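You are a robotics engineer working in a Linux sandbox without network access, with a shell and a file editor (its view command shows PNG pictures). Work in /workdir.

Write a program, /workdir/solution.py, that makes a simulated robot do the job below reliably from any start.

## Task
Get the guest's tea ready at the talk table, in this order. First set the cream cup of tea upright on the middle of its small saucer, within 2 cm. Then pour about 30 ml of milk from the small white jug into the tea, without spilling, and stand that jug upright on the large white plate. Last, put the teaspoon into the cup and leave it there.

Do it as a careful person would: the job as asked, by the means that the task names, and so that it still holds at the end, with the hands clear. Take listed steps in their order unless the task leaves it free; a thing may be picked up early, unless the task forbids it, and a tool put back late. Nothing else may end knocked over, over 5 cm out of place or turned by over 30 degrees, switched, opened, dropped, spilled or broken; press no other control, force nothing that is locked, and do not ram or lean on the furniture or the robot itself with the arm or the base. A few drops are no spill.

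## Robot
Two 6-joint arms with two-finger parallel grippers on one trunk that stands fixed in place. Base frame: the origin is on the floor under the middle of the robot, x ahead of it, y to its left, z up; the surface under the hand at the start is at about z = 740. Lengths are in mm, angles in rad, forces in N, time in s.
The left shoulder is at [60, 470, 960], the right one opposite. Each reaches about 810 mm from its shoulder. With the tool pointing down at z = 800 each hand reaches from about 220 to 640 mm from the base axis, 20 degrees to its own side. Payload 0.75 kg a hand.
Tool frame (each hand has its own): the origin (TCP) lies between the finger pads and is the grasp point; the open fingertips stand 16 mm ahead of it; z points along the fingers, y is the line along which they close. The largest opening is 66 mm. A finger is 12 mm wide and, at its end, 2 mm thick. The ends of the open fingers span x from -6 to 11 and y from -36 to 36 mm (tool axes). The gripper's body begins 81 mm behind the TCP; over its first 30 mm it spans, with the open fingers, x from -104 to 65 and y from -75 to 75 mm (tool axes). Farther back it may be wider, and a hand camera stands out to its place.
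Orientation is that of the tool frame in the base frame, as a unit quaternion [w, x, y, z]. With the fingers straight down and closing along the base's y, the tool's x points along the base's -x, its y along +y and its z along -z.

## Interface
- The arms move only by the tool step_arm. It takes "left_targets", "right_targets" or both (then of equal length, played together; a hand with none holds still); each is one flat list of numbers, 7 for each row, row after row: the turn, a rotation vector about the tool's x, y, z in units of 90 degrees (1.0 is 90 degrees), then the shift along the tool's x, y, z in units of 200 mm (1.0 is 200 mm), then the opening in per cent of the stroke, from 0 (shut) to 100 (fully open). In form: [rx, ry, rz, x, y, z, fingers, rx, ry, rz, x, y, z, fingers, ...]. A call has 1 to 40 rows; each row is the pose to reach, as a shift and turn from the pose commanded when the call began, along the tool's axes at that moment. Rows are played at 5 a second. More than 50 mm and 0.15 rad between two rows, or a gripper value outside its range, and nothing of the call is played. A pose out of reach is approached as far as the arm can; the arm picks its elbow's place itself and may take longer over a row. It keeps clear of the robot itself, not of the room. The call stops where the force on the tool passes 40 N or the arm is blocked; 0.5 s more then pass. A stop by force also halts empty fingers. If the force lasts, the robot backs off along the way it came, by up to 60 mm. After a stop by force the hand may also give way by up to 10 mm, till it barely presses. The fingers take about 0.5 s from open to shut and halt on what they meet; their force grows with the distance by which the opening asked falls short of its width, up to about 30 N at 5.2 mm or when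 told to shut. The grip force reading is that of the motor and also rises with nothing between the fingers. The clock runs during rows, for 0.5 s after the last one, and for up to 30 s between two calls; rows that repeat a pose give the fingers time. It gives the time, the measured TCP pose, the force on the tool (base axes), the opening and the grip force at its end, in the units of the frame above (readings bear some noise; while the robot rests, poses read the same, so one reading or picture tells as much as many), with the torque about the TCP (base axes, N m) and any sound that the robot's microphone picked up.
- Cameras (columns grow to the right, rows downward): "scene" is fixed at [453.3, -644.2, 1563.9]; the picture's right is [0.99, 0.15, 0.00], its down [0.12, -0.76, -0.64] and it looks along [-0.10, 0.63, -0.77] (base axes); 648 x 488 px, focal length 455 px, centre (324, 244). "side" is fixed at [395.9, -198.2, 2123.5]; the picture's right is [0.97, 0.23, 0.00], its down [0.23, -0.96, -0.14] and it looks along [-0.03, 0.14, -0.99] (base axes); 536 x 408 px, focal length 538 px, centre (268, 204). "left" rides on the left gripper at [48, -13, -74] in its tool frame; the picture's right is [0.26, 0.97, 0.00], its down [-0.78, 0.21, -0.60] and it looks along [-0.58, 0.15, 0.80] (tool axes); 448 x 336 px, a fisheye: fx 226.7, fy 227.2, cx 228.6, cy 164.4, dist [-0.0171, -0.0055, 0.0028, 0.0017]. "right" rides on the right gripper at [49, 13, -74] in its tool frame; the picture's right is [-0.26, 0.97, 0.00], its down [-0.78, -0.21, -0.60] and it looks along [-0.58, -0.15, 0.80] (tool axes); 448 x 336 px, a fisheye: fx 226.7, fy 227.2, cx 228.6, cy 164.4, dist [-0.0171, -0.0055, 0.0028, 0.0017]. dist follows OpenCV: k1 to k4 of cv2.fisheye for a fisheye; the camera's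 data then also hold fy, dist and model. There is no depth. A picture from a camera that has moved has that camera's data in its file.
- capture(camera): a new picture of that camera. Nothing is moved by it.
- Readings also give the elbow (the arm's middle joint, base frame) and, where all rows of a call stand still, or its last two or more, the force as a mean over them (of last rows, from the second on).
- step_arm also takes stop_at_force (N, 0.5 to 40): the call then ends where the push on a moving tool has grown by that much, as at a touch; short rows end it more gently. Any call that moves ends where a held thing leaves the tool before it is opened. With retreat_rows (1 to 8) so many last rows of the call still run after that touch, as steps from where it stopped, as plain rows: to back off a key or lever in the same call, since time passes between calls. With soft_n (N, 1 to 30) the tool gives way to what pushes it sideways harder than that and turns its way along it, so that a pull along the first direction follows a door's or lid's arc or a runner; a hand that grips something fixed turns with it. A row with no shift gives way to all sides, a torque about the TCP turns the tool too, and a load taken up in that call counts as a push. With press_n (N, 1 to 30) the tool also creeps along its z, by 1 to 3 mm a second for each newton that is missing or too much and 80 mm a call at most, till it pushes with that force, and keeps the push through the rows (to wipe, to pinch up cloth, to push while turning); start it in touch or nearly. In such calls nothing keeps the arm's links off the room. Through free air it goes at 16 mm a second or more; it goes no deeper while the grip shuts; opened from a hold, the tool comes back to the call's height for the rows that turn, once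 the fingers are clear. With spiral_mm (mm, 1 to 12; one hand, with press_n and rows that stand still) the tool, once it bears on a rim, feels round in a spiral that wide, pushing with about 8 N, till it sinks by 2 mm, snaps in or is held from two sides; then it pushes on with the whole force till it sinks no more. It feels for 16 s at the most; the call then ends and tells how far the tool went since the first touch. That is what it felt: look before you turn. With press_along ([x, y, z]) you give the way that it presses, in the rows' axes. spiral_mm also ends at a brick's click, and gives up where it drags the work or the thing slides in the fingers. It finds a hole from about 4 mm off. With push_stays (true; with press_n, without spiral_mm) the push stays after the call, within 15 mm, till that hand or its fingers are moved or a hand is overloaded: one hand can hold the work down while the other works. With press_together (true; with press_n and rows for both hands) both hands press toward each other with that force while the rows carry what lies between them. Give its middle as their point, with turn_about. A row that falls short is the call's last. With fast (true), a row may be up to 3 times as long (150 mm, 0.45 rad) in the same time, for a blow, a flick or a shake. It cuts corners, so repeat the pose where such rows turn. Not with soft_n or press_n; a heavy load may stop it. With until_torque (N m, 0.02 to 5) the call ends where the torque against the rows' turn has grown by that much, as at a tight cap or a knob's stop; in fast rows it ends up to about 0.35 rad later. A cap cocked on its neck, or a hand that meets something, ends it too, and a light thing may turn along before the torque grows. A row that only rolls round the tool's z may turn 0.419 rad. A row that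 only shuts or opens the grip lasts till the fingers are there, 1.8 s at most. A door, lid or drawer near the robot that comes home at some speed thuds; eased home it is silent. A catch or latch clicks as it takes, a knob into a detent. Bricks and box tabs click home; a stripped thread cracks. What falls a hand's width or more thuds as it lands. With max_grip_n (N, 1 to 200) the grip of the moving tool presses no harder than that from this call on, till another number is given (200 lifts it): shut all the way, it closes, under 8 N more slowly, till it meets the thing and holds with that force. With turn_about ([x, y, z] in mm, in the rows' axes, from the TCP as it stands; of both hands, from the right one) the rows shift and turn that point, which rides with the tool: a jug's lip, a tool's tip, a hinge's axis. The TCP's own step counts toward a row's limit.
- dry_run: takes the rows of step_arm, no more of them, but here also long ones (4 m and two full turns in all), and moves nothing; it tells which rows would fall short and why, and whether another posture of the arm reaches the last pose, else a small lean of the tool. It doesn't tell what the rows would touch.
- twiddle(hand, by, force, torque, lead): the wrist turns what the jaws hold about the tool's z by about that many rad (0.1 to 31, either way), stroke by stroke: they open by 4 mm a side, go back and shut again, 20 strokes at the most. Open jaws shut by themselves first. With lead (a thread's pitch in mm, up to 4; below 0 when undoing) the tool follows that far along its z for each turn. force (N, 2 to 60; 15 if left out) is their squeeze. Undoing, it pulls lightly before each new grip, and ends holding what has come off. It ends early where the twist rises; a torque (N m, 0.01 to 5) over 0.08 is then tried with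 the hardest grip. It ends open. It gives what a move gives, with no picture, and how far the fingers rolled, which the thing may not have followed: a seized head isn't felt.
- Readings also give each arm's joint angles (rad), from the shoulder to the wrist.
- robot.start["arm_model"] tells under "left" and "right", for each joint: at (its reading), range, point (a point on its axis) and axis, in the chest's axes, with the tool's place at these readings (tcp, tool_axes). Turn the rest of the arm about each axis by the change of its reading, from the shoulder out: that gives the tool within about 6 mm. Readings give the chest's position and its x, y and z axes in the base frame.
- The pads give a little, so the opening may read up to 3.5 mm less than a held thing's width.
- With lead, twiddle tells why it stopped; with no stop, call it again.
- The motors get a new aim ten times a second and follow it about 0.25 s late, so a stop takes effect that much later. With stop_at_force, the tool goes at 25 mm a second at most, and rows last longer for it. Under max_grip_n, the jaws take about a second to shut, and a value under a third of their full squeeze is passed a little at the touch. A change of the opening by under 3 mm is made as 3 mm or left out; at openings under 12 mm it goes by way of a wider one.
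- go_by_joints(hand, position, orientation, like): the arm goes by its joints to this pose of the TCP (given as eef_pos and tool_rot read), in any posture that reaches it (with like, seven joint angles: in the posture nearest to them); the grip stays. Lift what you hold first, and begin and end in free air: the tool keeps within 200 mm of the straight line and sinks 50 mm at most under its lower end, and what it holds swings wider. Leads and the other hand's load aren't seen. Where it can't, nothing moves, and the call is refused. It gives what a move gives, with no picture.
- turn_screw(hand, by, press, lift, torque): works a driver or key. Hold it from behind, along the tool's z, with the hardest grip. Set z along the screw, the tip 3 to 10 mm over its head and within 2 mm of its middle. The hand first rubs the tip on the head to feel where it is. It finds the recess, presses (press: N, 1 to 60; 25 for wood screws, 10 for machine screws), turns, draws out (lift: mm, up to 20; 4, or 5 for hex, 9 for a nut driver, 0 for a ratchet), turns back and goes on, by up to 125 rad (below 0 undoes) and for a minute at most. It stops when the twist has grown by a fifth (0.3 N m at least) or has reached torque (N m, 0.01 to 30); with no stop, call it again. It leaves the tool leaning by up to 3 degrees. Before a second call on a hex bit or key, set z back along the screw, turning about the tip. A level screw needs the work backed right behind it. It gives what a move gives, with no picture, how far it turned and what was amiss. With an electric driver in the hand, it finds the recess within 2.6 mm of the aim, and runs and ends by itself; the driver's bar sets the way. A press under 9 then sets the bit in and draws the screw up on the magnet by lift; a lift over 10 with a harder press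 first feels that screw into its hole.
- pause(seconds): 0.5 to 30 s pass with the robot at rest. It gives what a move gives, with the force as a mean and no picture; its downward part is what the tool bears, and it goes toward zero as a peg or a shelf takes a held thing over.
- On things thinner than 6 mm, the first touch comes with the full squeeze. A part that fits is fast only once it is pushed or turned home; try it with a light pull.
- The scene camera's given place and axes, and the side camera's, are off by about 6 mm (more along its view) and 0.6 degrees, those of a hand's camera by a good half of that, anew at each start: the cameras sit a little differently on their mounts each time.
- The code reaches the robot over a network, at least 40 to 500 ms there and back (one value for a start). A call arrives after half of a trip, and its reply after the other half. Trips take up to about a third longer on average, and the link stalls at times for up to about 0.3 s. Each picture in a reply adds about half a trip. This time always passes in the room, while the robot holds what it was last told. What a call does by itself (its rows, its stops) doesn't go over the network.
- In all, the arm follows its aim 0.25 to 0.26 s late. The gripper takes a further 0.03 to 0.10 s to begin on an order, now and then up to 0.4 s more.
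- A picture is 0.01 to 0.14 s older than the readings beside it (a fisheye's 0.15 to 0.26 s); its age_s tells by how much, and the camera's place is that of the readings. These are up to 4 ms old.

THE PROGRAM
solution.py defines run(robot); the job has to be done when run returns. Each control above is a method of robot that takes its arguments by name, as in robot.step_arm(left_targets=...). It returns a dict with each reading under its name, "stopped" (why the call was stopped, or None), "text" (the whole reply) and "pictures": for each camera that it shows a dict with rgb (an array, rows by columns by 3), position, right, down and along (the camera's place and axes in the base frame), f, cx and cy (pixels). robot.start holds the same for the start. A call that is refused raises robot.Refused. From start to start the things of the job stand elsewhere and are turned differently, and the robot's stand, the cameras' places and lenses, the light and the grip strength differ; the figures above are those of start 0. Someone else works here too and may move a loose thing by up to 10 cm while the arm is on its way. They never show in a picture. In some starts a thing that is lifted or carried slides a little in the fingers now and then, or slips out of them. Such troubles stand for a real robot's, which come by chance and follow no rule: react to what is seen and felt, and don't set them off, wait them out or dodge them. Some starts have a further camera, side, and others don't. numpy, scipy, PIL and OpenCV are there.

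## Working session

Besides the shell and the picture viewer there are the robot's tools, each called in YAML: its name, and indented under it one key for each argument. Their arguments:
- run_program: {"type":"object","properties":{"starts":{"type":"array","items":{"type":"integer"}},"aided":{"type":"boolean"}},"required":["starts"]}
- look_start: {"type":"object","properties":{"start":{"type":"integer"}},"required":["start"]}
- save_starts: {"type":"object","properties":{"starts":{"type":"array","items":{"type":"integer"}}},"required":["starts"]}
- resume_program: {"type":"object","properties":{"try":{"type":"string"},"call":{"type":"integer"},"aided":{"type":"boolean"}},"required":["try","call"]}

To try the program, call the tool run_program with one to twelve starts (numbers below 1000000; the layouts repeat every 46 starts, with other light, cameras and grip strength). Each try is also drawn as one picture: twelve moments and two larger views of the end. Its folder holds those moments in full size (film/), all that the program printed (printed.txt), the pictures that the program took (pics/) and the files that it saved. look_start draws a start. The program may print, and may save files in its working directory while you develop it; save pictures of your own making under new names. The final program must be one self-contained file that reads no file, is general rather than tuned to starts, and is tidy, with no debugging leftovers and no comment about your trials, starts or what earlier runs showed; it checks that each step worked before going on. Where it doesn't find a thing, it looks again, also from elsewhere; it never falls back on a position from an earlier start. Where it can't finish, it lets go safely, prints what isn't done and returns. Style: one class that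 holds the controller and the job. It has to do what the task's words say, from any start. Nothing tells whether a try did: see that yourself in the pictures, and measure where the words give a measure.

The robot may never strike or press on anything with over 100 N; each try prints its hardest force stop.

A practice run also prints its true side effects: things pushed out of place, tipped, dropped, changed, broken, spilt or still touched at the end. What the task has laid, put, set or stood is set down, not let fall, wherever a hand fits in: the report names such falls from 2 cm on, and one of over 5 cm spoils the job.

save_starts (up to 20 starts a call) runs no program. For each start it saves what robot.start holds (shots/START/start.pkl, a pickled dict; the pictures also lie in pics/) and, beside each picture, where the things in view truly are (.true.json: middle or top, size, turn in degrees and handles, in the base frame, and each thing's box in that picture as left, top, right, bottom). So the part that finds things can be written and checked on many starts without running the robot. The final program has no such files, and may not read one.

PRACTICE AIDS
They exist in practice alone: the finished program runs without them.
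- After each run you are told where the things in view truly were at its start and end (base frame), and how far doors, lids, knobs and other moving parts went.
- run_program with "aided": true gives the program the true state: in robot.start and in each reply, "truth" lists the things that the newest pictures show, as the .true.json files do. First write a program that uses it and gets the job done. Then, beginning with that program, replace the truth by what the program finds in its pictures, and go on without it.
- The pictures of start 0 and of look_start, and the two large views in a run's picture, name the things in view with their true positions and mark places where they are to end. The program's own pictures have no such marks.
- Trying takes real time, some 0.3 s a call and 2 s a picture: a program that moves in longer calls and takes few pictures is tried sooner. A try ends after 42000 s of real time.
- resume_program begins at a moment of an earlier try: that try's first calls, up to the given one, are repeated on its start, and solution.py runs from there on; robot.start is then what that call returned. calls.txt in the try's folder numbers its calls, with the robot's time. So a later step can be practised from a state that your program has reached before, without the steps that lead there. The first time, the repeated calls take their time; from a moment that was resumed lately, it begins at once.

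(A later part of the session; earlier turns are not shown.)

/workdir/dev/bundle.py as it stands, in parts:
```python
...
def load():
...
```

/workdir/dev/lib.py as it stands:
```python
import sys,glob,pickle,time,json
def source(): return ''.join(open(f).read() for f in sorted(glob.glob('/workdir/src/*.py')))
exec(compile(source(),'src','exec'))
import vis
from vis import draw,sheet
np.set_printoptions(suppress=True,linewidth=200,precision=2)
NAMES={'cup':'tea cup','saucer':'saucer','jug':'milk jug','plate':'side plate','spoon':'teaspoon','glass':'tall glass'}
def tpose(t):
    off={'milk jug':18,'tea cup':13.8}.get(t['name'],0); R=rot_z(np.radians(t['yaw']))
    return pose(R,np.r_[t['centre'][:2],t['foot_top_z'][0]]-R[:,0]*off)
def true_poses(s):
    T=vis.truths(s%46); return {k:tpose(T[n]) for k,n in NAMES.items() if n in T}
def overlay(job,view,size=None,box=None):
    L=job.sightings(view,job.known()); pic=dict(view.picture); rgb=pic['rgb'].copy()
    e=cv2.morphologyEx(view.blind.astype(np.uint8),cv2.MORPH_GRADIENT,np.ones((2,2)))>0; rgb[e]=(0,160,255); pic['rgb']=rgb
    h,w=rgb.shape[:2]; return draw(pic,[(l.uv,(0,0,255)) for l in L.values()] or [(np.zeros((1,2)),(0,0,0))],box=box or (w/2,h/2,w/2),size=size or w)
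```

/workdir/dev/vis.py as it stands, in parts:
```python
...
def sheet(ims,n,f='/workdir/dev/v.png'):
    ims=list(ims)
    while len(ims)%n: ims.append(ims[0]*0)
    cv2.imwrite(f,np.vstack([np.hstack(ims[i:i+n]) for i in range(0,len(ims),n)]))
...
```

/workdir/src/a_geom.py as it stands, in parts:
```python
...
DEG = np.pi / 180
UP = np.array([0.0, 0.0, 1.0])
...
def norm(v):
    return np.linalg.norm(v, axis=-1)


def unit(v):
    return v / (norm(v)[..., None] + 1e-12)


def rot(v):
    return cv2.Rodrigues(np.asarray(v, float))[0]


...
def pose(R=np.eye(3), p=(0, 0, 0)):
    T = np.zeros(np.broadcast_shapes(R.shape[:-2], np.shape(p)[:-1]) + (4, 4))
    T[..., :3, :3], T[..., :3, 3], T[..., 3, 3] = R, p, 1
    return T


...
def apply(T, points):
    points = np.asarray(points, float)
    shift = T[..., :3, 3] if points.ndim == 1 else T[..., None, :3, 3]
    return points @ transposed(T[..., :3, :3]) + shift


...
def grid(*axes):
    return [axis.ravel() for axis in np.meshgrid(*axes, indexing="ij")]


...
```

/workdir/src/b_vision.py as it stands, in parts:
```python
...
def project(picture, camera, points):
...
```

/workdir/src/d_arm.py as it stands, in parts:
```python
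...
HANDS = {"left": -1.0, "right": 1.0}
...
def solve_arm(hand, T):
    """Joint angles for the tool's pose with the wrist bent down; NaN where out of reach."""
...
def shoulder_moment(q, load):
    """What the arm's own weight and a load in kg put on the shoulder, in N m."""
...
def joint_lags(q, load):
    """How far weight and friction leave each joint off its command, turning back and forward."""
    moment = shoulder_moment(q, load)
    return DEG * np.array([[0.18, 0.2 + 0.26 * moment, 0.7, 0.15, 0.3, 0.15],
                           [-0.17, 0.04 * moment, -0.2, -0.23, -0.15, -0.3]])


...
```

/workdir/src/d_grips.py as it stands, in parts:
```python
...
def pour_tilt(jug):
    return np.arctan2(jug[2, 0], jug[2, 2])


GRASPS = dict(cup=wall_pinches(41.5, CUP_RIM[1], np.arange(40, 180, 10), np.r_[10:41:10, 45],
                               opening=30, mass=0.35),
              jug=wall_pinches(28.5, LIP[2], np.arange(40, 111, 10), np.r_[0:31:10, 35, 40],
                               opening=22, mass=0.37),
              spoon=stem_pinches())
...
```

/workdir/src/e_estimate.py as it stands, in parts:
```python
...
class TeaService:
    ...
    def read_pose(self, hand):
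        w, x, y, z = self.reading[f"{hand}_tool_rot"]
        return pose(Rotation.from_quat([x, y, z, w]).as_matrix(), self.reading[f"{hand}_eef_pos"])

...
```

```bash
cd /workdir; export OMP_NUM_THREADS=1; cat dev/h7.py; cat dev/h4.py; cat dev/harness.py; cat dev/x9.py; cat dev/mk.sh
```

```text
from lib import *
# h7.py n RUN..: last n gauge pictures of each run
o=[]; n=int(sys.argv[1])
for run in sys.argv[2:]:
  for d in sorted(glob.glob('/workdir/runs/'+run+'*'*('_' not in run))):
    L=pickle.load(open(d+'/log.pkl','rb')); I=[i for i,e in enumerate(L) if 'tea_eye' in e]
    for i in (I[-n:] if n>0 else I[:-n]):
        e=L[i]; pic=list(e['r']['pictures'].values())[0]; J=e['poses']['jug']; c=apply(e['poses']['cup'],[0,0,25])+25*unit(J[:3,0]*[1,1,0]); size=300; u=project(pic,e['eye'],c); h=115*pic['f']/norm(c-e['eye'][:3,3]); k=size/2/h
        dd=unit(project(pic,e['eye'],c+UP)-u); R=np.array([[-dd[1],dd[0]],[-dd[0],-dd[1]]]); M=np.c_[k*R,size/2-k*R@u]; im=cv2.warpAffine(pic['rgb'][:,:,::-1].copy(),M,(size,size),flags=cv2.INTER_CUBIC)
        cv2.putText(im,f"{d[14:]} {i} t{pour_tilt(J)/DEG:.0f}",(5,15),0,0.5,(0,0,255),1); o.append(im)
sheet(o,abs(n) if abs(n)>2 else 6)
from lib import *
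# last gauge picture of each run
o=[]
for run in sys.argv[1:]:
  for d in sorted(glob.glob('/workdir/runs/'+run+'*'*('_' not in run))):
    L=pickle.load(open(d+'/log.pkl','rb')); I=[i for i,e in enumerate(L) if 'tea_eye' in e]
    if not I: continue
    e=L[I[-1]]; pic=list(e['r']['pictures'].values())[0]; c=apply(e['poses']['cup'],[0,0,35]); size=400; u=project(pic,e['eye'],c); h=135*pic['f']/norm(c-e['eye'][:3,3]); k=size/2/h
    dd=unit(project(pic,e['eye'],c+UP)-u); R=np.array([[-dd[1],dd[0]],[-dd[0],-dd[1]]]); M=np.c_[k*R,size/2-k*R@u]; im=cv2.warpAffine(pic['rgb'][:,:,::-1].copy(),M,(size,size),flags=cv2.INTER_CUBIC)
    cv2.putText(im,d[14:],(5,15),0,0.5,(0,0,255),1); o.append(im)
    out=[]
    for i in I[1:]:
        J=inverse(L[i]['poses']['cup'])@L[i]['poses']['jug']; J[:3,3]; lip=apply(J,LIP); x=unit(J[:3,0]*[1,1,0]); out.append(f"{pour_tilt(J)/DEG:.0f}:{lip@x:.0f},{lip@np.cross(UP,x):.0f},{lip[2]-72.4:.0f},r{np.arcsin(J[2,1])/DEG:.0f}")
    print(d[14:],' '.join(out[-5:]))
sheet(o,4 if len(o)>6 else 3)


import pickle, time, traceback
np.set_printoptions(suppress=True,linewidth=200,precision=1)
NAMES={'cup':'tea cup','saucer':'saucer','jug':'milk jug','plate':'side plate','spoon':'teaspoon','glass':'tall glass'}
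LOGF=open('trace.txt','w')
class Tap:
    def __init__(s,robot): s.robot=robot; s.start=robot.start; s.Refused=robot.Refused; s.log=[dict(call='start',args={},r=robot.start)]; s.truth={}; s.note(robot.start)
    def note(s,r):
        for t in r.get('truth') or []: s.truth[t['name']]=t
    def say(s,*a): print(len(s.log)-1,*a,file=LOGF,flush=True)
    def __getattr__(s,n):
        def call(**kw):
            r=getattr(s.robot,n)(**kw); s.log.append(dict(call=n,args=kw,r=r)); s.note(r)
            if r.get('stopped'): s.say('STOP',r['stopped'])
            if 'out of reach' in r.get('text',''): s.say('REACH')
            for l in r.get('text','').split('\n'):
                if 'sound' in l or 'heard' in l: s.say('SOUND',l[:120])
            return r
        return call
    def save(s): pickle.dump(s.log,open('log.pkl','wb'))
def keep(job,view,tag=''):
    L=job.sightings(view,job.known()); job.robot.log[-1].update(tag=tag,lines={k:l.uv for k,l in L.items()},eye=job.where(view.name+' camera'),poses={k:job.where(k) for k in job.known()+list(HANDS)})
class Dev(TeaService):
    focus='cup'
    def say(s,*a): s.robot.say(*a)
    def tr(s,k):
        t=s.robot.truth.get(NAMES[k])
        if k not in s.value: return ''
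        T=s.where(k); c=apply(T,{'cup':[13.8,0,36.5],'jug':[18,0,50],'spoon':[0,0,7]}.get(k,[0,0,10]))
        return f"{k} {c} y{heading(T[:3,0])/DEG:.0f} t{tilt_of(T)/DEG:.1f}"+(f" | d{c-t['centre']} y{t['yaw']:.0f} t{t['tilt']}" if t else '')
    def look(s,cam,after=0.5):
        if cam in s.views: return s.views[cam]
        b=s.belief(); tag=sys._getframe(1).f_code.co_name
        if tag=='<listcomp>' or tag=='<genexpr>': tag=sys._getframe(2).f_code.co_name
        v=super().look(cam,after); keep(s,v,tag); s.robot.log[-1].update(belief=b,match=dict(v.match))
        s.say(cam,tag,' '.join(f'{k[:3]}{x*100:.0f}' for k,x in v.match.items()),'|',s.tr(s.focus),f'w{s.width(cam)}' if cam in HANDS else ''); return v
    def find_in(s,views,k,*a):
        r=super().find_in(views,k,*a)
        if r: s.say('FOUND',[v.name for v in views],[round(float(v.match[k]),2) for v in views],s.tr(k))
        return r
    def forget(s,k): s.say('FORGET',s.tr(k)); super().forget(k)
    def vantage(s,*a): r=super().vantage(*a); s.say('VANTAGE',a,r); return r
    def relay(s,k,g): s.say('RELAY',k); return super().relay(k,g)
    def carry(s,k,w): s.say('CARRY',k,w.steps[0,:3,3],f'risk{w.risk:.0f}'); return super().carry(k,w)
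    def pick(s,k,p):
        s.focus=k; z=p.grasp[:3,2]; s.say('PICK',k,p.hand,f"sector{heading(apply(p.grasp,PAD))/DEG:.0f} az{heading(z)/DEG:.0f} pitch{np.arcsin(-z[2])/DEG:.0f} xz{p.grasp[2,0]:.1f} risk{p.risk:.0f}"); return super().pick(k,p)
    def tea_level(s,v,eye):
        s.robot.log[-1]['tea_eye']=eye; r=super().tea_level(v,eye); s.say(f"TEA {r:.2f} ml{(r-(s.tea_before or r))*ML_PER_MM:.1f} tilt{pour_tilt(s.where('jug'))/DEG:.1f} far{norm(eye[:3,3]-80*UP):.0f} el{np.arcsin(unit(eye[:3,3]-80*UP)[2])/DEG:.0f} t{s.reading['time_s']}"); return r
    def attempt(s,step):
        def f():
            try: return step()
            except Hitch as e: s.say('HITCH',e); print('HITCH',len(s.robot.log),e); raise
        return super().attempt(f)
import sys
def restore(tap,run,call):
    L=pickle.load(open(f'/workdir/runs/{run}/log.pkl','rb')); tap.start=L[0]['r']; j=Dev(tap)
    for i,e in enumerate(L[:call+1]):
        if 'left_eef_pos' in e['r']: j.reading=e['r']
        for h in HANDS:
            rows=e['args'].get(h+'_targets')
            if rows:
                r=np.array(rows[-7:]); a=j.arms[h]; a.grip=r[6]; a.command=j.read_pose(h) if e['r']['stopped'] else a.command@pose(rot(r[:3]*90*DEG),r[3:6]*200)
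        if 'belief' in e: j.believe(e['belief'])
    for h in HANDS: j.arms[h].load=sum(GRASPS[n].mass for n in j.held_by(h))
    j.old=L; return j
def run(robot):
    tap=Tap(robot); j=restore(tap,*RESUME) if 'RESUME' in globals() else Dev(tap); t=time.time()
    try: globals().get('experiment',Dev.run)(j); print(f'poured {j.poured:.1f} real {time.time()-t:.0f}s cpu {time.process_time():.0f}s')
    except Exception: print(traceback.format_exc()[-700:])
    finally: tap.save()

RESUME='021_start16',137
def setup(j):
    j.focus='jug'; hand=j.holder('jug'); w=other_than(hand); S=j.steps_of(POURING,hand); J=j.where('jug')
    k=int(round(pour_tilt(J)/(5*DEG))); steps=min(S,key=lambda s: norm(twist_between(s[k],J)*spread(1/DEG**2,1)))
    e=j.old[121]; first=list(e['r']['pictures'].values())[0]; seen_from=inverse(e['poses']['cup'])@e['eye']; j.shapes['cup']=cup_shape(); j.tea_before=44.35
    def measure(after=1.5):
        j.views.clear(); v=j.look(w,after); j.tea_level(v,seen_from@inverse(stated_pose(first))@stated_pose(v.picture))
    def snap(n=1):
        for _ in range(n):
            p=j.robot.capture(camera=w)['pictures'][w]; j.robot.log[-1].update(eye=j.where(w+' camera'),poses={k:j.where(k) for k in j.known()},lines={})
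    return steps,measure,snap
#!/bin/bash
cd /workdir; cat src/*.py dev/harness.py "$@" > solution.py; python3 -m py_compile solution.py && echo built
```

```bash
cd /workdir; export OMP_NUM_THREADS=1; python dev/h7.py 8 021_start16 021_start34; cat dev/h8.py; python dev/h8.py 021_start16 | tail -70
```

```text
from lib import *
for run in sys.argv[1:]:
    L=pickle.load(open(f'/workdir/runs/{run}/log.pkl','rb')); I=[i for i,e in enumerate(L) if 'tea_eye' in e]; out=[]
    for i in range(I[0]-6,I[-1]+1):
        e=L[i]; r=e['r']
        if i in I: out.append(f'[{i}]')
        if e['call']!='step_arm': continue
        t=[t for t in r['truth'] if t['name']=='milk jug']
        if t: out.append(f"{t[0]['tilt']}")
    print(run,' '.join(out))
021_start16 33 33 33 [121] 37 41 34 [129] 39 46 39 [137] 44 51 43 [145] 48 55 48 [153] 57 51 [160] 59 52 [167]
```

View /workdir/dev/v.png

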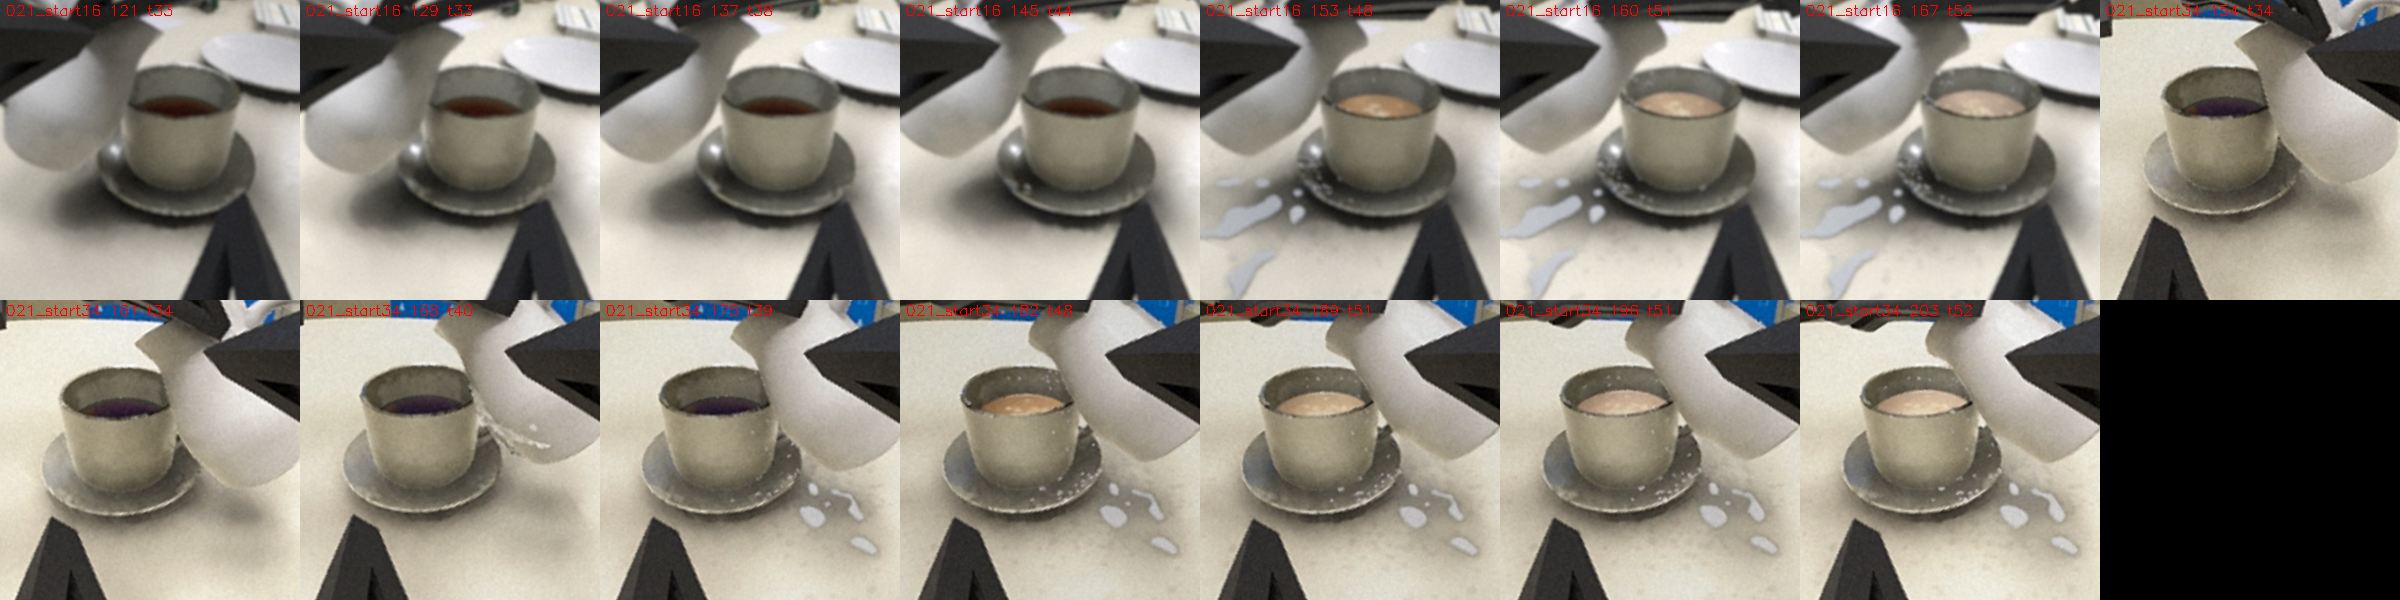

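```bash
cd /workdir; export OMP_NUM_THREADS=1; python dev/h8.py 021_start34 021_start9 021_start1 021_start20 021_start7 014_start12 019_start4; for s in 34 9 1 20 7 16; do echo $s $(grep TEA runs/021_start$s/trace.txt | awk '{print $4}'); done
cat > dev/i1.py <<'E'
from lib import *
# i1.py RUN..: holder-camera frames during the pour
o=[]
for run in sys.argv[1:]:
    L=pickle.load(open(f'/workdir/runs/{run}/log.pkl','rb')); I=[i for i,e in enumerate(L) if 'tea_eye' in e]; w=list(L[I[0]]['r']['pictures'])[0]; n=0
    for i in range(I[0],I[-1]):
        e=L[i]
        if e['call']=='capture' and w not in e['r']['pictures'] and n<6:
            n+=1; pic=list(e['r']['pictures'].values())[0]; J=e['poses']['jug']; c=apply(J,[-10,0,85]); size=330; u=project(pic,e['eye'],c); h=60*pic['f']/norm(c-e['eye'][:3,3]); k=size/2/h
            dd=unit(project(pic,e['eye'],c+UP)-u); R=np.array([[-dd[1],dd[0]],[-dd[0],-dd[1]]]); M=np.c_[k*R,size/2-k*R@u]; im=cv2.warpAffine(pic['rgb'][:,:,::-1].copy(),M,(size,size),flags=cv2.INTER_CUBIC)
            cv2.putText(im,f"{run} {i} t{pour_tilt(J)/DEG:.0f}",(5,15),0,0.5,(0,0,255),1); o.append(im)
    while len(o)%6: o.append(0*im)
sheet(o,6)
E
python dev/i1.py 021_start34 021_start9 021_start16
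```

```text
021_start34 34 34 34 [154] 41 34 [161] 46 39 [168] 47 40 [175] 55 48 [182] 58 51 [189] 59 51 [196] 59 52 [203]
021_start9 34 34 34 [129] 40 33 [136] 45 37 [143] 49 42 [150] 53 46 [157] 57 50 [164] 59 52 [171]
021_start1 35 35 35 [91] 41 35 35 35 [100] 35 36 46 39 [109] 50 44 [116] 55 48 [123] 59 52 [130] 64 57 [137] 65 58 [144]
021_start20 34 34 34 [91] 41 33 [98] 39 46 39 [106] 50 43 [113] 54 47 [120] 58 51 [127] 59 52 [134]
021_start7 34 34 34 [218] 35 35 36 37 40 41 35 34 34 [232] 45 38 [239] 51 43 [246] 55 48 [253] 59 52 [260] 63 56 [267] 61 62 64 57 [276]
014_start12 33 33 33 [145] 37 [148] 41 [151] 45 [154] 49 [157] 52 [160] 57 [163] 59 [166] 35 [169]
019_start4 34 34 34 [187] 38 [190] 42 [193] 45 [196] 48 [199] 52 [202] 56 [205] 60 [208] 63 [211] 34 [214]
34 ml0.0 ml1.6 ml1.1 ml0.8 ml13.0 ml24.1 ml26.2 ml30.0
9 ml0.0 ml1.9 ml2.1 ml3.1 ml3.8 ml19.9 ml30.1
1 ml0.0 ml-0.6 ml-1.4 ml-1.1 ml-2.2 ml-0.8 ml24.5 ml32.3
20 ml0.0 ml-0.9 ml0.3 ml1.3 ml4.7 ml22.2 ml28.6
7 ml0.0 ml-0.6 ml-0.4 ml-0.3 ml0.7 ml8.1 ml20.8 ml27.8
16 ml0.0 ml-0.8 ml-0.2 ml-0.1 ml12.1 ml22.4 ml29.2
```

View /workdir/dev/v.png

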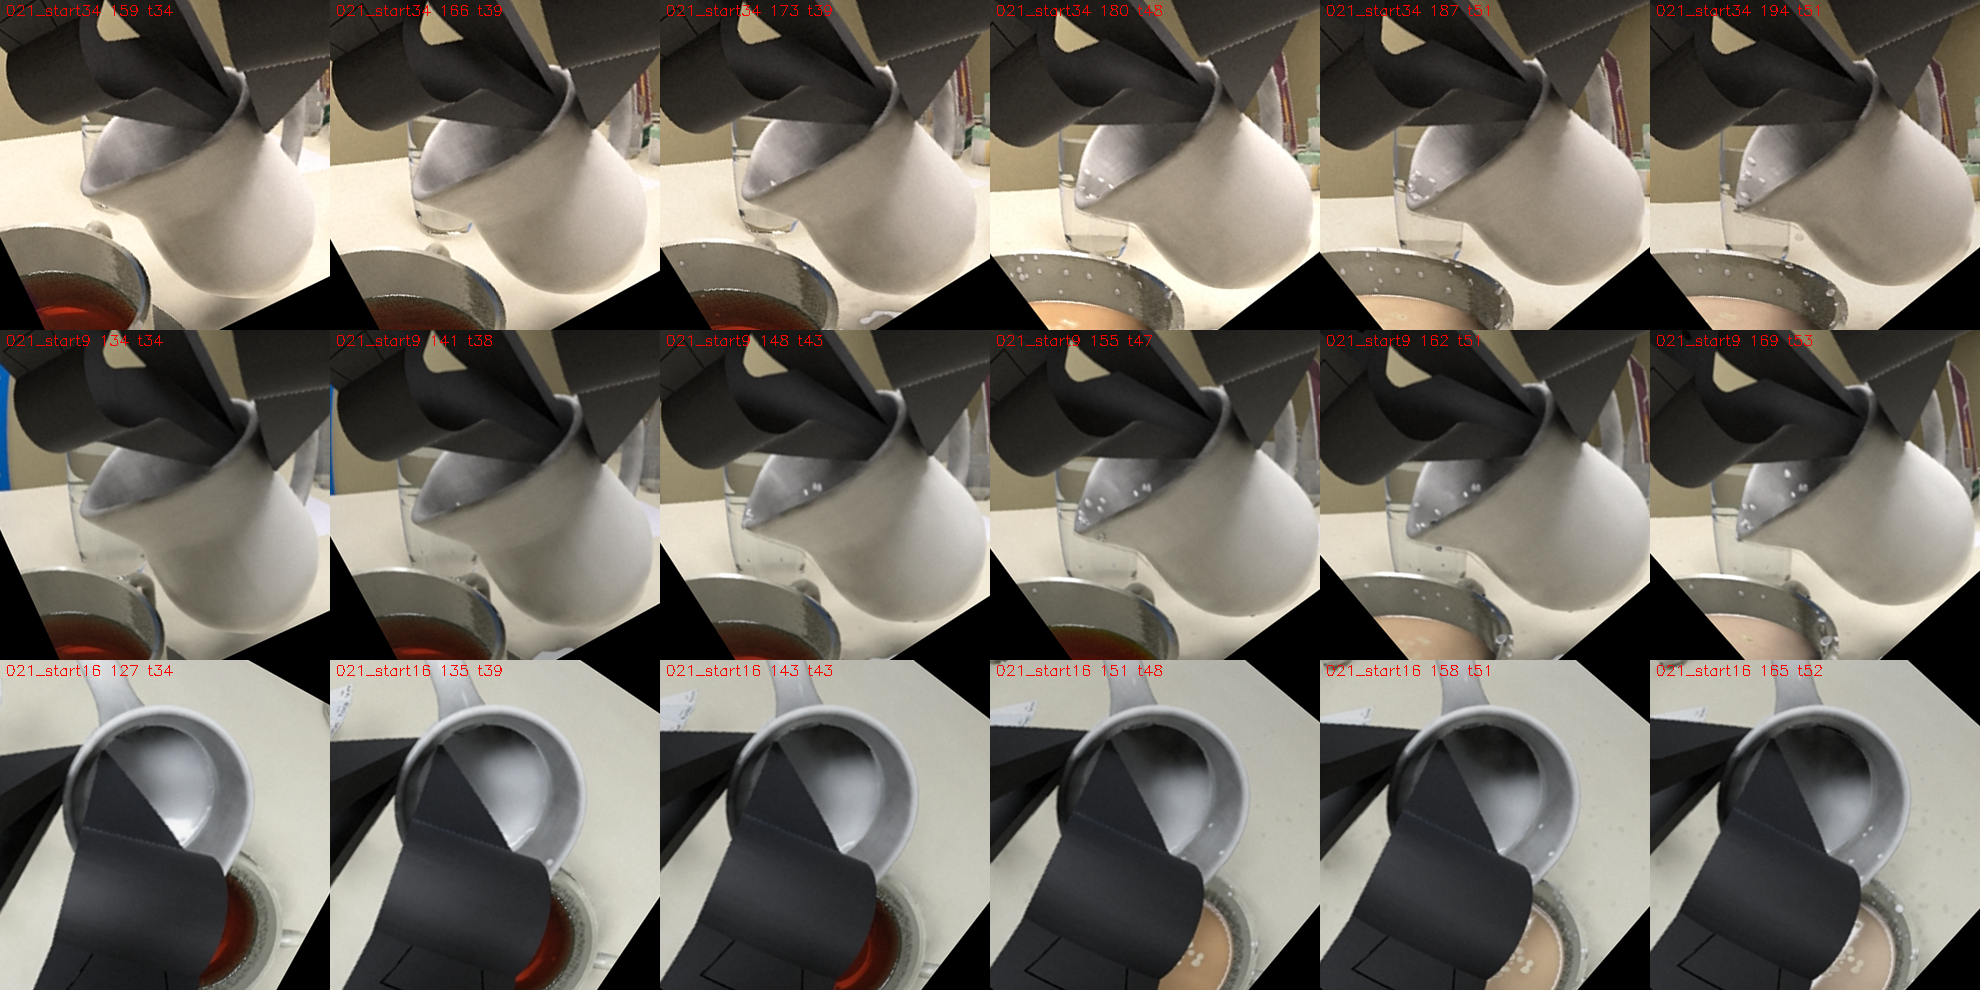

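```bash
cd /workdir; export OMP_NUM_THREADS=1; cat > dev/i2.py <<'E'
from lib import *
o=[]
for run,idx in (('021_start34',[161,166,168,173,175]),('021_start9',[129,134,136,141,143])):
    L=pickle.load(open(f'/workdir/runs/{run}/log.pkl','rb'))
    for i in idx:
        e=L[i]; pic=list(e['r']['pictures'].values())[0]; J=e['poses']['jug']; c=apply(J,[-15,0,35]); size=400; u=project(pic,e['eye'],c); h=75*pic['f']/norm(c-e['eye'][:3,3]); k=size/2/h
        dd=unit(project(pic,e['eye'],c+UP)-u); R=np.array([[-dd[1],dd[0]],[-dd[0],-dd[1]]]); M=np.c_[k*R,size/2-k*R@u]; im=cv2.warpAffine(pic['rgb'][:,:,::-1].copy(),M,(size,size),flags=cv2.INTER_CUBIC)
        cv2.putText(im,f"{run} {i} t{pour_tilt(J)/DEG:.0f} {L[i-1]['r']['time_s']}",(5,15),0,0.5,(0,0,255),1); o.append(im)
    print(run,[(i,L[i]['call'][:4],L[i]['r'].get('time_s')) for i in range(idx[0],idx[-1]+1)])
sheet(o,5)
E
python dev/i2.py
```

```text
021_start34 [(161, 'capt', None), (162, 'step', 464.8), (163, 'paus', 467.6), (164, 'step', 472.1), (165, 'paus', 473.3), (166, 'capt', None), (167, 'paus', 476.7), (168, 'capt', None), (169, 'step', 483.1), (170, 'paus', 485.9), (171, 'step', 490.4), (172, 'paus', 491.7), (173, 'capt', None), (174, 'paus', 495.4), (175, 'capt', None)]
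021_start9 [(129, 'capt', None), (130, 'step', 360.4), (131, 'paus', 363.2), (132, 'step', 368.8), (133, 'paus', 370.1), (134, 'capt', None), (135, 'paus', 373.9), (136, 'capt', None), (137, 'step', 381.9), (138, 'paus', 384.7), (139, 'step', 389.9), (140, 'paus', 391.2), (141, 'capt', None), (142, 'paus', 395.2), (143, 'capt', None)]
```

View /workdir/dev/v.png

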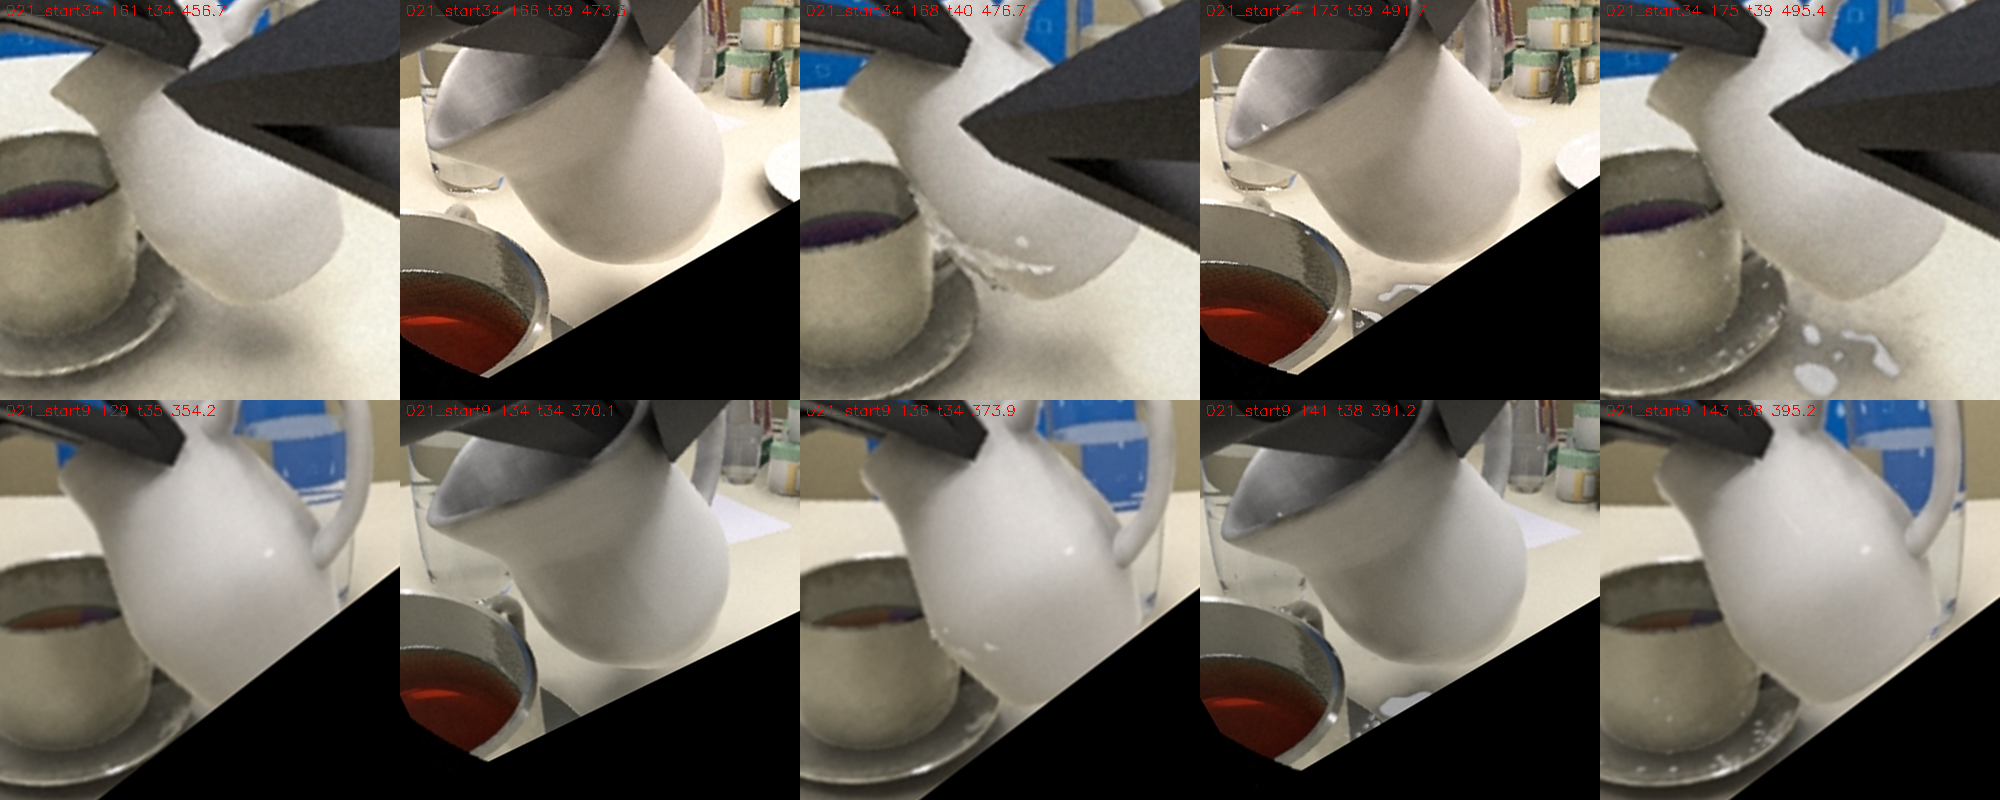

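```bash
cd /workdir; export OMP_NUM_THREADS=1; cat > dev/i3.py <<'E'
from lib import *
# true jug motion during rests in the pour
for run in sys.argv[1:]:
    L=pickle.load(open(f'/workdir/runs/{run}/log.pkl','rb')); I=[i for i,e in enumerate(L) if 'tea_eye' in e]; last=None; print(run); out=''
    for i in range(I[0]-8,I[-1]+1):
        e=L[i]; r=e['r']
        if 'time_s' not in r: 
            if i in I: print(out,f'[{i}]'); out=''
            continue
        t=[t for t in r['truth'] if t['name']=='milk jug']
        if not t: continue
        c=np.array(t[0]['centre'])
        if last is not None: d=c-last; out+=f" {e['call'][0]}{r['time_s']-t0:.0f}s t{t[0]['tilt']}({d[0]:.0f},{d[1]:.0f},{d[2]:.1f})"
        last=c; t0=r['time_s']
E
python dev/i3.py 021_start34 021_start9 021_start16; python - <<'E'
import pickle
L=pickle.load(open('/workdir/runs/021_start34/log.pkl','rb'))
print([t for t in L[165]['r']['truth'] if t['name']=='milk jug'])
for i in range(161,176):
    r=L[i]['r']
    if 'time_s' in r: print(i,L[i]['call'],r['time_s'],r['left_eef_pos'],r['right_eef_pos'],len(L[i]['args'].get('left_targets',L[i]['args'].get('right_targets',[])))//7)
E
```

```text
021_start34
 s6s t34(68,-22,20.0) p1s t34(1,0,0.0) s11s t34(1,0,-1.0) s8s t34(0,0,-1.0) p2s t34(0,0,-1.0) [154]
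 s6s t41(4,1,6.0) p3s t41(0,0,1.0) s5s t34(-6,-4,-7.0) p1s t34(0,0,0.0) p4s t34(-1,0,1.0) [161]
 s8s t46(6,9,9.0) p3s t46(0,1,-2.0) s4s t39(-1,-5,1.0) p1s t39(0,0,1.0) p3s t39(0,-1,3.0) [168]
 s6s t47(1,5,-5.0) p3s t47(0,0,-1.0) s4s t40(-1,-2,-3.0) p1s t40(0,-1,1.0) p4s t40(1,-1,3.0) [175]
 s8s t55(1,7,7.0) p3s t55(0,0,-1.0) s4s t48(-1,-2,-3.0) p1s t48(0,-1,1.0) p4s t48(1,0,3.0) [182]
 s5s t58(0,4,-2.0) p3s t58(0,0,-1.0) s3s t51(-1,-3,0.0) p1s t51(1,0,1.0) p4s t51(0,-1,2.0) [189]
 s4s t59(1,4,2.0) p3s t59(0,0,0.0) s4s t51(-2,-2,-5.0) p1s t51(0,0,1.0) p4s t51(0,-1,2.0) [196]
 s4s t59(0,4,-2.0) p3s t59(0,0,-1.0) s3s t52(-1,-3,-1.0) p1s t52(0,0,1.0) p4s t52(0,-1,3.0) [203]
021_start9
 s7s t34(70,-25,28.0) p1s t34(0,0,1.0) s9s t34(1,0,-1.0) s6s t34(0,0,0.0) p2s t34(0,0,-1.0) [129]
 s6s t40(4,5,9.0) p3s t41(0,0,1.0) s6s t33(-6,-2,-12.0) p1s t33(0,-1,1.0) p4s t33(1,0,2.0) [136]
 s8s t45(5,3,12.0) p3s t45(-1,1,-2.0) s5s t37(-3,0,-11.0) p1s t37(0,-1,1.0) p4s t37(0,0,2.0) [143]
 s8s t49(2,4,4.0) p3s t49(0,0,-1.0) s5s t42(-1,-3,-2.0) p1s t42(0,-1,1.0) p4s t42(0,0,2.0) [150]
 s7s t53(1,4,4.0) p3s t53(-1,0,-2.0) s4s t46(2,-2,-1.0) p1s t46(0,0,1.0) p4s t46(0,0,2.0) [157]
 s6s t57(1,5,-1.0) p3s t57(0,0,-1.0) s4s t50(-3,-1,-1.0) p1s t50(0,0,1.0) p4s t50(1,-1,2.0) [164]
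 s5s t59(2,2,3.0) p3s t59(0,0,-1.0) s4s t52(-1,-3,-3.0) p1s t52(-1,-1,1.0) p4s t52(1,0,2.0) [171]
021_start16
 s2s t6(-2,-2,-18.0) s8s t33(137,-27,24.0) p1s t33(0,0,0.0) s7s t33(0,-1,2.0) s5s t33(0,0,1.0) p2s t33(0,0,1.0) [121]
 s6s t37(5,-4,2.0) s5s t41(-5,3,5.0) p3s t41(0,0,0.0) s8s t34(0,1,-10.0) p1s t34(0,0,0.0) p4s t33(0,1,0.0) [129]
 s7s t39(4,-9,4.0) s7s t46(-4,5,5.0) p3s t46(-1,-1,0.0) s8s t39(4,2,-2.0) p1s t39(0,0,0.0) p4s t39(0,0,0.0) [137]
 s7s t44(-3,-2,3.0) s6s t51(-2,-2,0.0) p3s t50(0,-1,-1.0) s6s t43(2,2,-2.0) p1s t43(1,0,1.0) p4s t44(0,1,3.0) [145]
 s6s t48(-2,-1,0.0) s5s t55(-1,-1,2.0) p3s t55(-1,-1,-1.0) s6s t48(2,1,-2.0) p1s t48(0,1,1.0) p4s t48(0,0,2.0) [153]
 s7s t57(-3,-1,1.0) p3s t57(0,0,-1.0) s5s t51(2,1,-1.0) p1s t51(1,0,1.0) p4s t51(0,1,2.0) [160]
 s6s t59(-4,-1,1.0) p3s t59(0,-1,-1.0) s5s t52(2,2,-1.0) p1s t52(0,-1,-2.0) p4s t52(1,1,3.0) [167]
[{'name': 'milk jug', 'centre': [510.0, -65.0, 860.0], 'size': [115.0, 75.0, 100.0], 'yaw': -103.0, 'tilt': 39, 'foot_top_z': [785.0, 936.0], 'handles': [[503.0, -97.0, 905.0]]}]
162 step_arm 464.8 [502.2, -15.9, 894.7] [390.6, -49.3, 865.8] 34
163 pause 467.6 [502.1, -15.4, 893.4] [390.6, -49.3, 865.6] 0
164 step_arm 472.1 [499.6, -24.5, 898.3] [390.6, -49.4, 865.3] 19
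165 pause 473.3 [499.8, -24.8, 899.4] [390.7, -49.4, 865.3] 0
167 pause 476.7 [500.3, -25.2, 901.8] [390.7, -49.4, 865.1] 0
169 step_arm 483.1 [502.9, -11.9, 894.4] [390.7, -49.4, 864.8] 26
170 pause 485.9 [502.9, -11.5, 893.7] [390.6, -49.4, 864.5] 0
171 step_arm 490.4 [501.1, -19.1, 895.8] [390.6, -49.4, 864.3] 19
172 pause 491.7 [501.2, -19.5, 897.0] [390.6, -49.4, 864.2] 0
174 pause 495.4 [501.5, -20.0, 899.5] [390.6, -49.4, 864.1] 0
```

```bash
cd /workdir; export OMP_NUM_THREADS=1; sed -n '/def joint_lags/,/^def [a-z]*_parts/p' src/d_arm.py | head -70; cat > dev/i4.py <<'E'
from lib import *
# creep rate against command offset
rows=[]
for d in sorted(glob.glob('/workdir/runs/021_*')):
    L=pickle.load(open(d+'/log.pkl','rb'))
    def rp(r,h): w,x,y,z=r[h+'_tool_rot']; return pose(Rotation.from_quat([x,y,z,w]).as_matrix(),r[h+'_eef_pos'])
    cmd={h:rp(L[0]['r'],h) for h in HANDS}; prev=L[0]['r']; load={h:0 for h in HANDS}
    for i,e in enumerate(L[1:],1):
        r=e['r']
        if 'belief' in e:
            for h in HANDS: load[h]=sum(GRASPS[n].mass for n in GRASPS if e['belief'][1].get(n)==h and n in e['belief'][0])
        if 'time_s' not in r: continue
        for h in HANDS:
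            t=e['args'].get(h+'_targets')
            if t:
                a=np.array(t[-7:]); cmd[h]=rp(r,h) if r['stopped'] else cmd[h]@pose(rot(a[:3]*90*DEG),a[3:6]*200)
            elif r['time_s']-prev['time_s']>2.5:
                q0,q1,qc=[solve_arm(h,T) for T in (rp(prev,h),rp(r,h),cmd[h])]; q=(q0+q1)/2
                rows.append(np.r_[load[h],shoulder_moment(q,load[h]),r['time_s']-prev['time_s'],(q-qc)/DEG,(q1-q0)/DEG/(r['time_s']-prev['time_s']),joint_lags(q,load[h]).ravel()/DEG])
        prev=r
R=np.array(rows); R=R[np.isfinite(R).all(1)]; pickle.dump(R,open('/tmp/R.pkl','wb'))
import matplotlib; matplotlib.use('Agg'); import matplotlib.pyplot as plt
f,ax=plt.subplots(2,3,figsize=(16,9))
for j,a in enumerate(ax.ravel()):
    m=(R[:,15+j]+R[:,21+j])/2; a.scatter(R[:,3+j]-m,R[:,9+j],c=R[:,0]>0.1,s=8,cmap='coolwarm'); a.grid(); a.set_title(f'joint {j}')
plt.tight_layout(); plt.savefig('/workdir/dev/v.png',dpi=80)
E
python dev/i4.py
```

```text
def joint_lags(q, load):
    """How far weight and friction leave each joint off its command, turning back and forward."""
    moment = shoulder_moment(q, load)
    return DEG * np.array([[0.18, 0.2 + 0.26 * moment, 0.7, 0.15, 0.3, 0.15],
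                           [-0.17, 0.04 * moment, -0.2, -0.23, -0.15, -0.3]])


def stretched(q, load):
    """Whether friction would read as a collision if shoulder and elbow turned opposite ways."""
    return q[..., 2] < 0.97 + 0.4 * load


def resampled(path, run, along):
    return np.stack([np.interp(along, run, q) for q in path.T], 1)


def stairs(hand, path, load):
    """The path in legs; a stretched arm rises by one of shoulder and elbow, then sinks by the other."""
    step, far = np.diff(path, axis=0), stretched(path, load)
    opposed = (step[:, 1] * step[:, 2] < 0) & (far[:-1] | far[1:])
    legs, done = [], 0
    for first, last in np.flatnonzero(np.diff(np.r_[0, opposed, 0])).reshape(-1, 2):
        rise = (np.abs(path[last] - path[first])[1:3] * [2 * FOREARM, FOREARM]).min()
        if rise > 3:
            q = resampled(path, range(len(path)), np.linspace(first, last, 2 * int(rise / 25) + 3))
            tops = q[1::2].copy()
            tops[:, 1:3] = np.minimum(q[:-1:2], q[2::2])[:, 1:3]
            T, _, points = arm_frames(hand, q[1::2])
            q[1::2] = solve_arm(hand, shifted(T, (arm_frames(hand, tops)[2] - points)[:, -1]))
            legs += [path[done:first + 1], *np.stack([q[:-1], q[1:]], 1)]
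            done = last
    return [leg for leg in [*legs, path[done:]] if len(leg) > 1]


def slab(sections, spacing):
    """Points on a body given by rectangles: rows of z, x from, x to, y from, y to."""
    sections = np.array(sections, float)
    spans = np.ptp(sections[:, 0]), np.ptp(sections[:, 1:3]), np.ptp(sections[:, 3:])
    w, u, v = grid(*[np.linspace(0, 1, int(span / spacing) + 2) for span in spans])
    z = sections[0, 0] + w * spans[0]
    x0, x1, y0, y1 = [np.interp(z, sections[:, 0], column) for column in sections[:, 1:].T]
    on_face = (w % 1 == 0) | (u % 1 == 0) | (v % 1 == 0)
    return np.c_[x0 + u * (x1 - x0), y0 + v * (y1 - y0), z][on_face]


def finger_parts(width, spacing):Traceback (most recent call last):
  File "/workdir/dev/i4.py", line 22, in <module>
    import matplotlib; matplotlib.use('Agg'); import matplotlib.pyplot as plt
    ^^^^^^^^^^^^^^^^^
ModuleNotFoundError: No module named 'matplotlib'
```

View /workdir/dev/v.png

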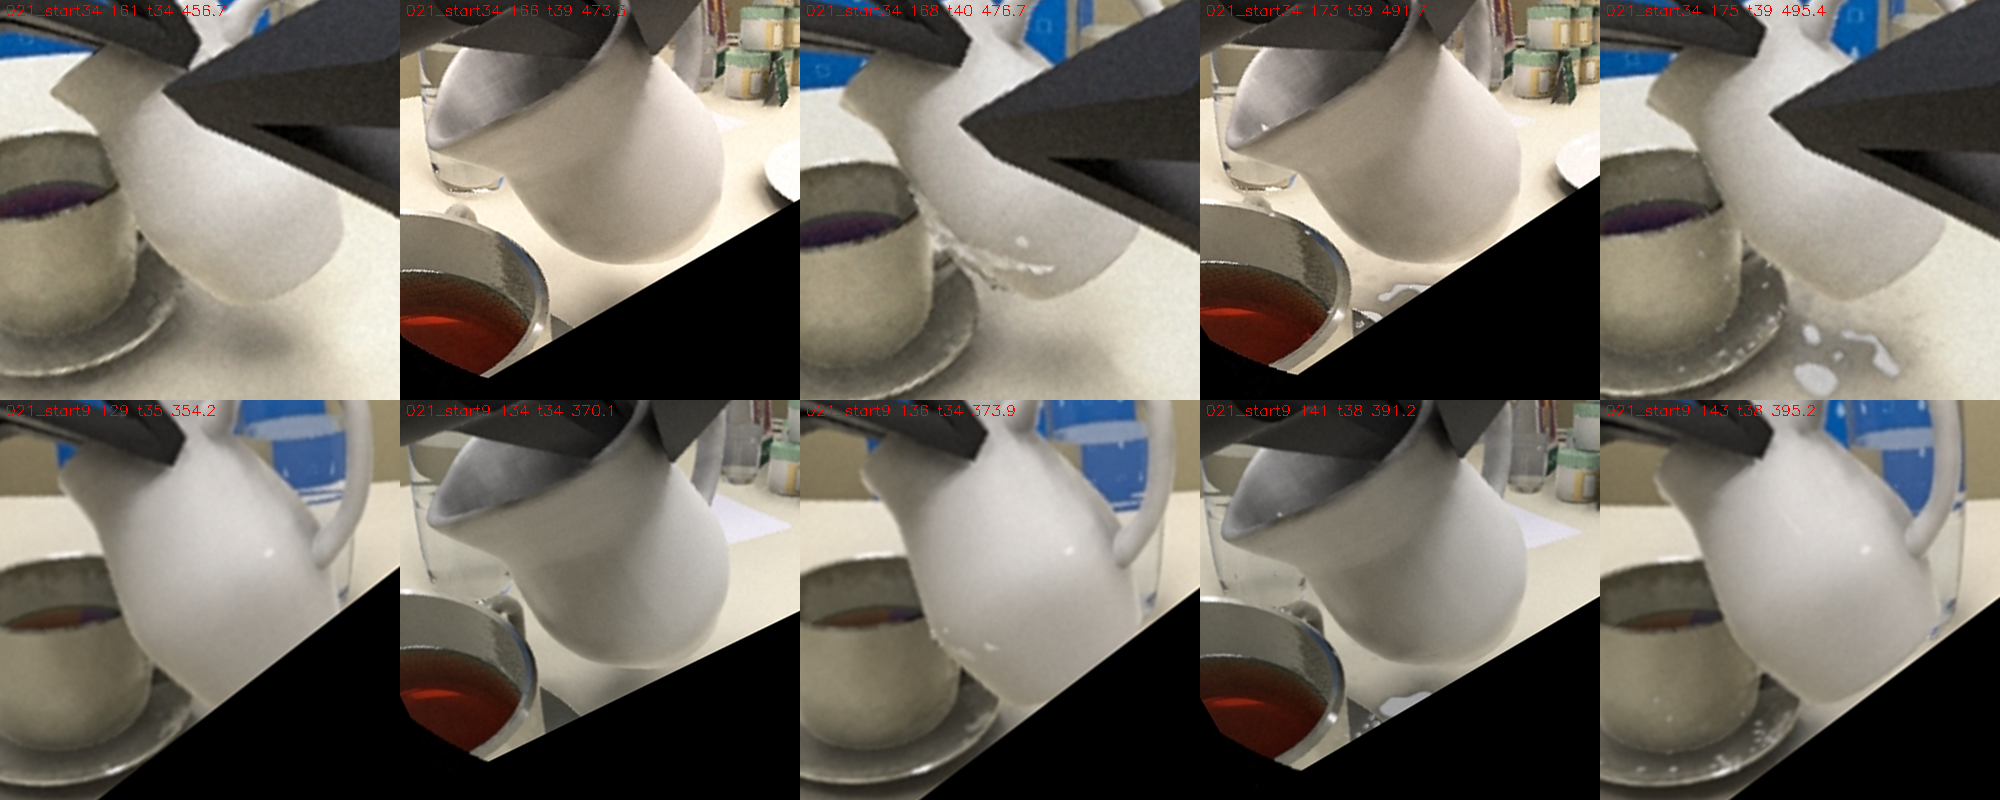

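```bash
cd /workdir; export OMP_NUM_THREADS=1; python - <<'E'
import pickle,numpy as np
np.set_printoptions(suppress=True,precision=3,linewidth=200)
R=pickle.load(open('/tmp/R.pkl','rb')); print(len(R),(R[:,0]>.1).sum())
for loaded in (1,0):
  S=R[(R[:,0]>.1)==loaded]; S=S[np.abs(S[:,9:15]).max(1)<0.3]
  for j in range(6):
    m=(S[:,15+j]+S[:,21+j])/2; x=S[:,3+j]-m; y=S[:,9+j]
    A=np.c_[x,np.ones(len(x))]; 
    if j==1: A=np.c_[A,S[:,1]-10]
    c=np.linalg.lstsq(A,y,rcond=None)[0]; print(loaded,j,'k',c[0].round(4),'zero at',(-c[1:]/c[0]),'rms',y.std().round(4),(y-A@c).std().round(4),'x sd',x.std().round(2))
S=R[R[:,0]>.1]; x=S[:,4]-(S[:,16]+S[:,22])/2
for lo in np.arange(-1.6,1.8,0.3):
    s=(x>lo)&(x<lo+.3)
    if s.any(): print(f'{lo+.15:.2f}',s.sum(),np.percentile(S[s,10],[10,50,90]))
E
```

```text
774 121
1 0 k -0.048 zero at [0.023] rms 0.0123 0.0099 x sd 0.15
1 1 k -0.0239 zero at [-0.781 -0.032] rms 0.0347 0.0159 x sd 1.29
1 2 k -0.0535 zero at [-0.324] rms 0.0394 0.0342 x sd 0.36
1 3 k -0.0031 zero at [-1.229] rms 0.0506 0.0505 x sd 0.71
1 4 k -0.0274 zero at [0.025] rms 0.0326 0.0309 x sd 0.37
1 5 k -0.0013 zero at [-0.402] rms 0.0564 0.0564 x sd 0.56
0 0 k 0.0005 zero at [-0.945] rms 0.006 0.006 x sd 0.61
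0 1 k -0.013 zero at [-1.093 -0.093] rms 0.0087 0.0073 x sd 0.56
0 2 k -0.0017 zero at [0.96] rms 0.0105 0.0105 x sd 0.25
0 3 k -0.0001 zero at [1.083] rms 0.0107 0.0107 x sd 0.52
0 4 k -0.0016 zero at [-0.787] rms 0.0098 0.0098 x sd 0.23
0 5 k 0.0001 zero at [0.648] rms 0.013 0.013 x sd 0.6
-1.45 16 [0.007 0.018 0.046]
-1.15 1 [0.019 0.019 0.019]
0.35 4 [-0.047 -0.033 -0.025]
0.65 25 [-0.06  -0.04  -0.023]
0.95 26 [-0.059 -0.039 -0.022]
1.25 5 [-0.041 -0.034 -0.021]
```

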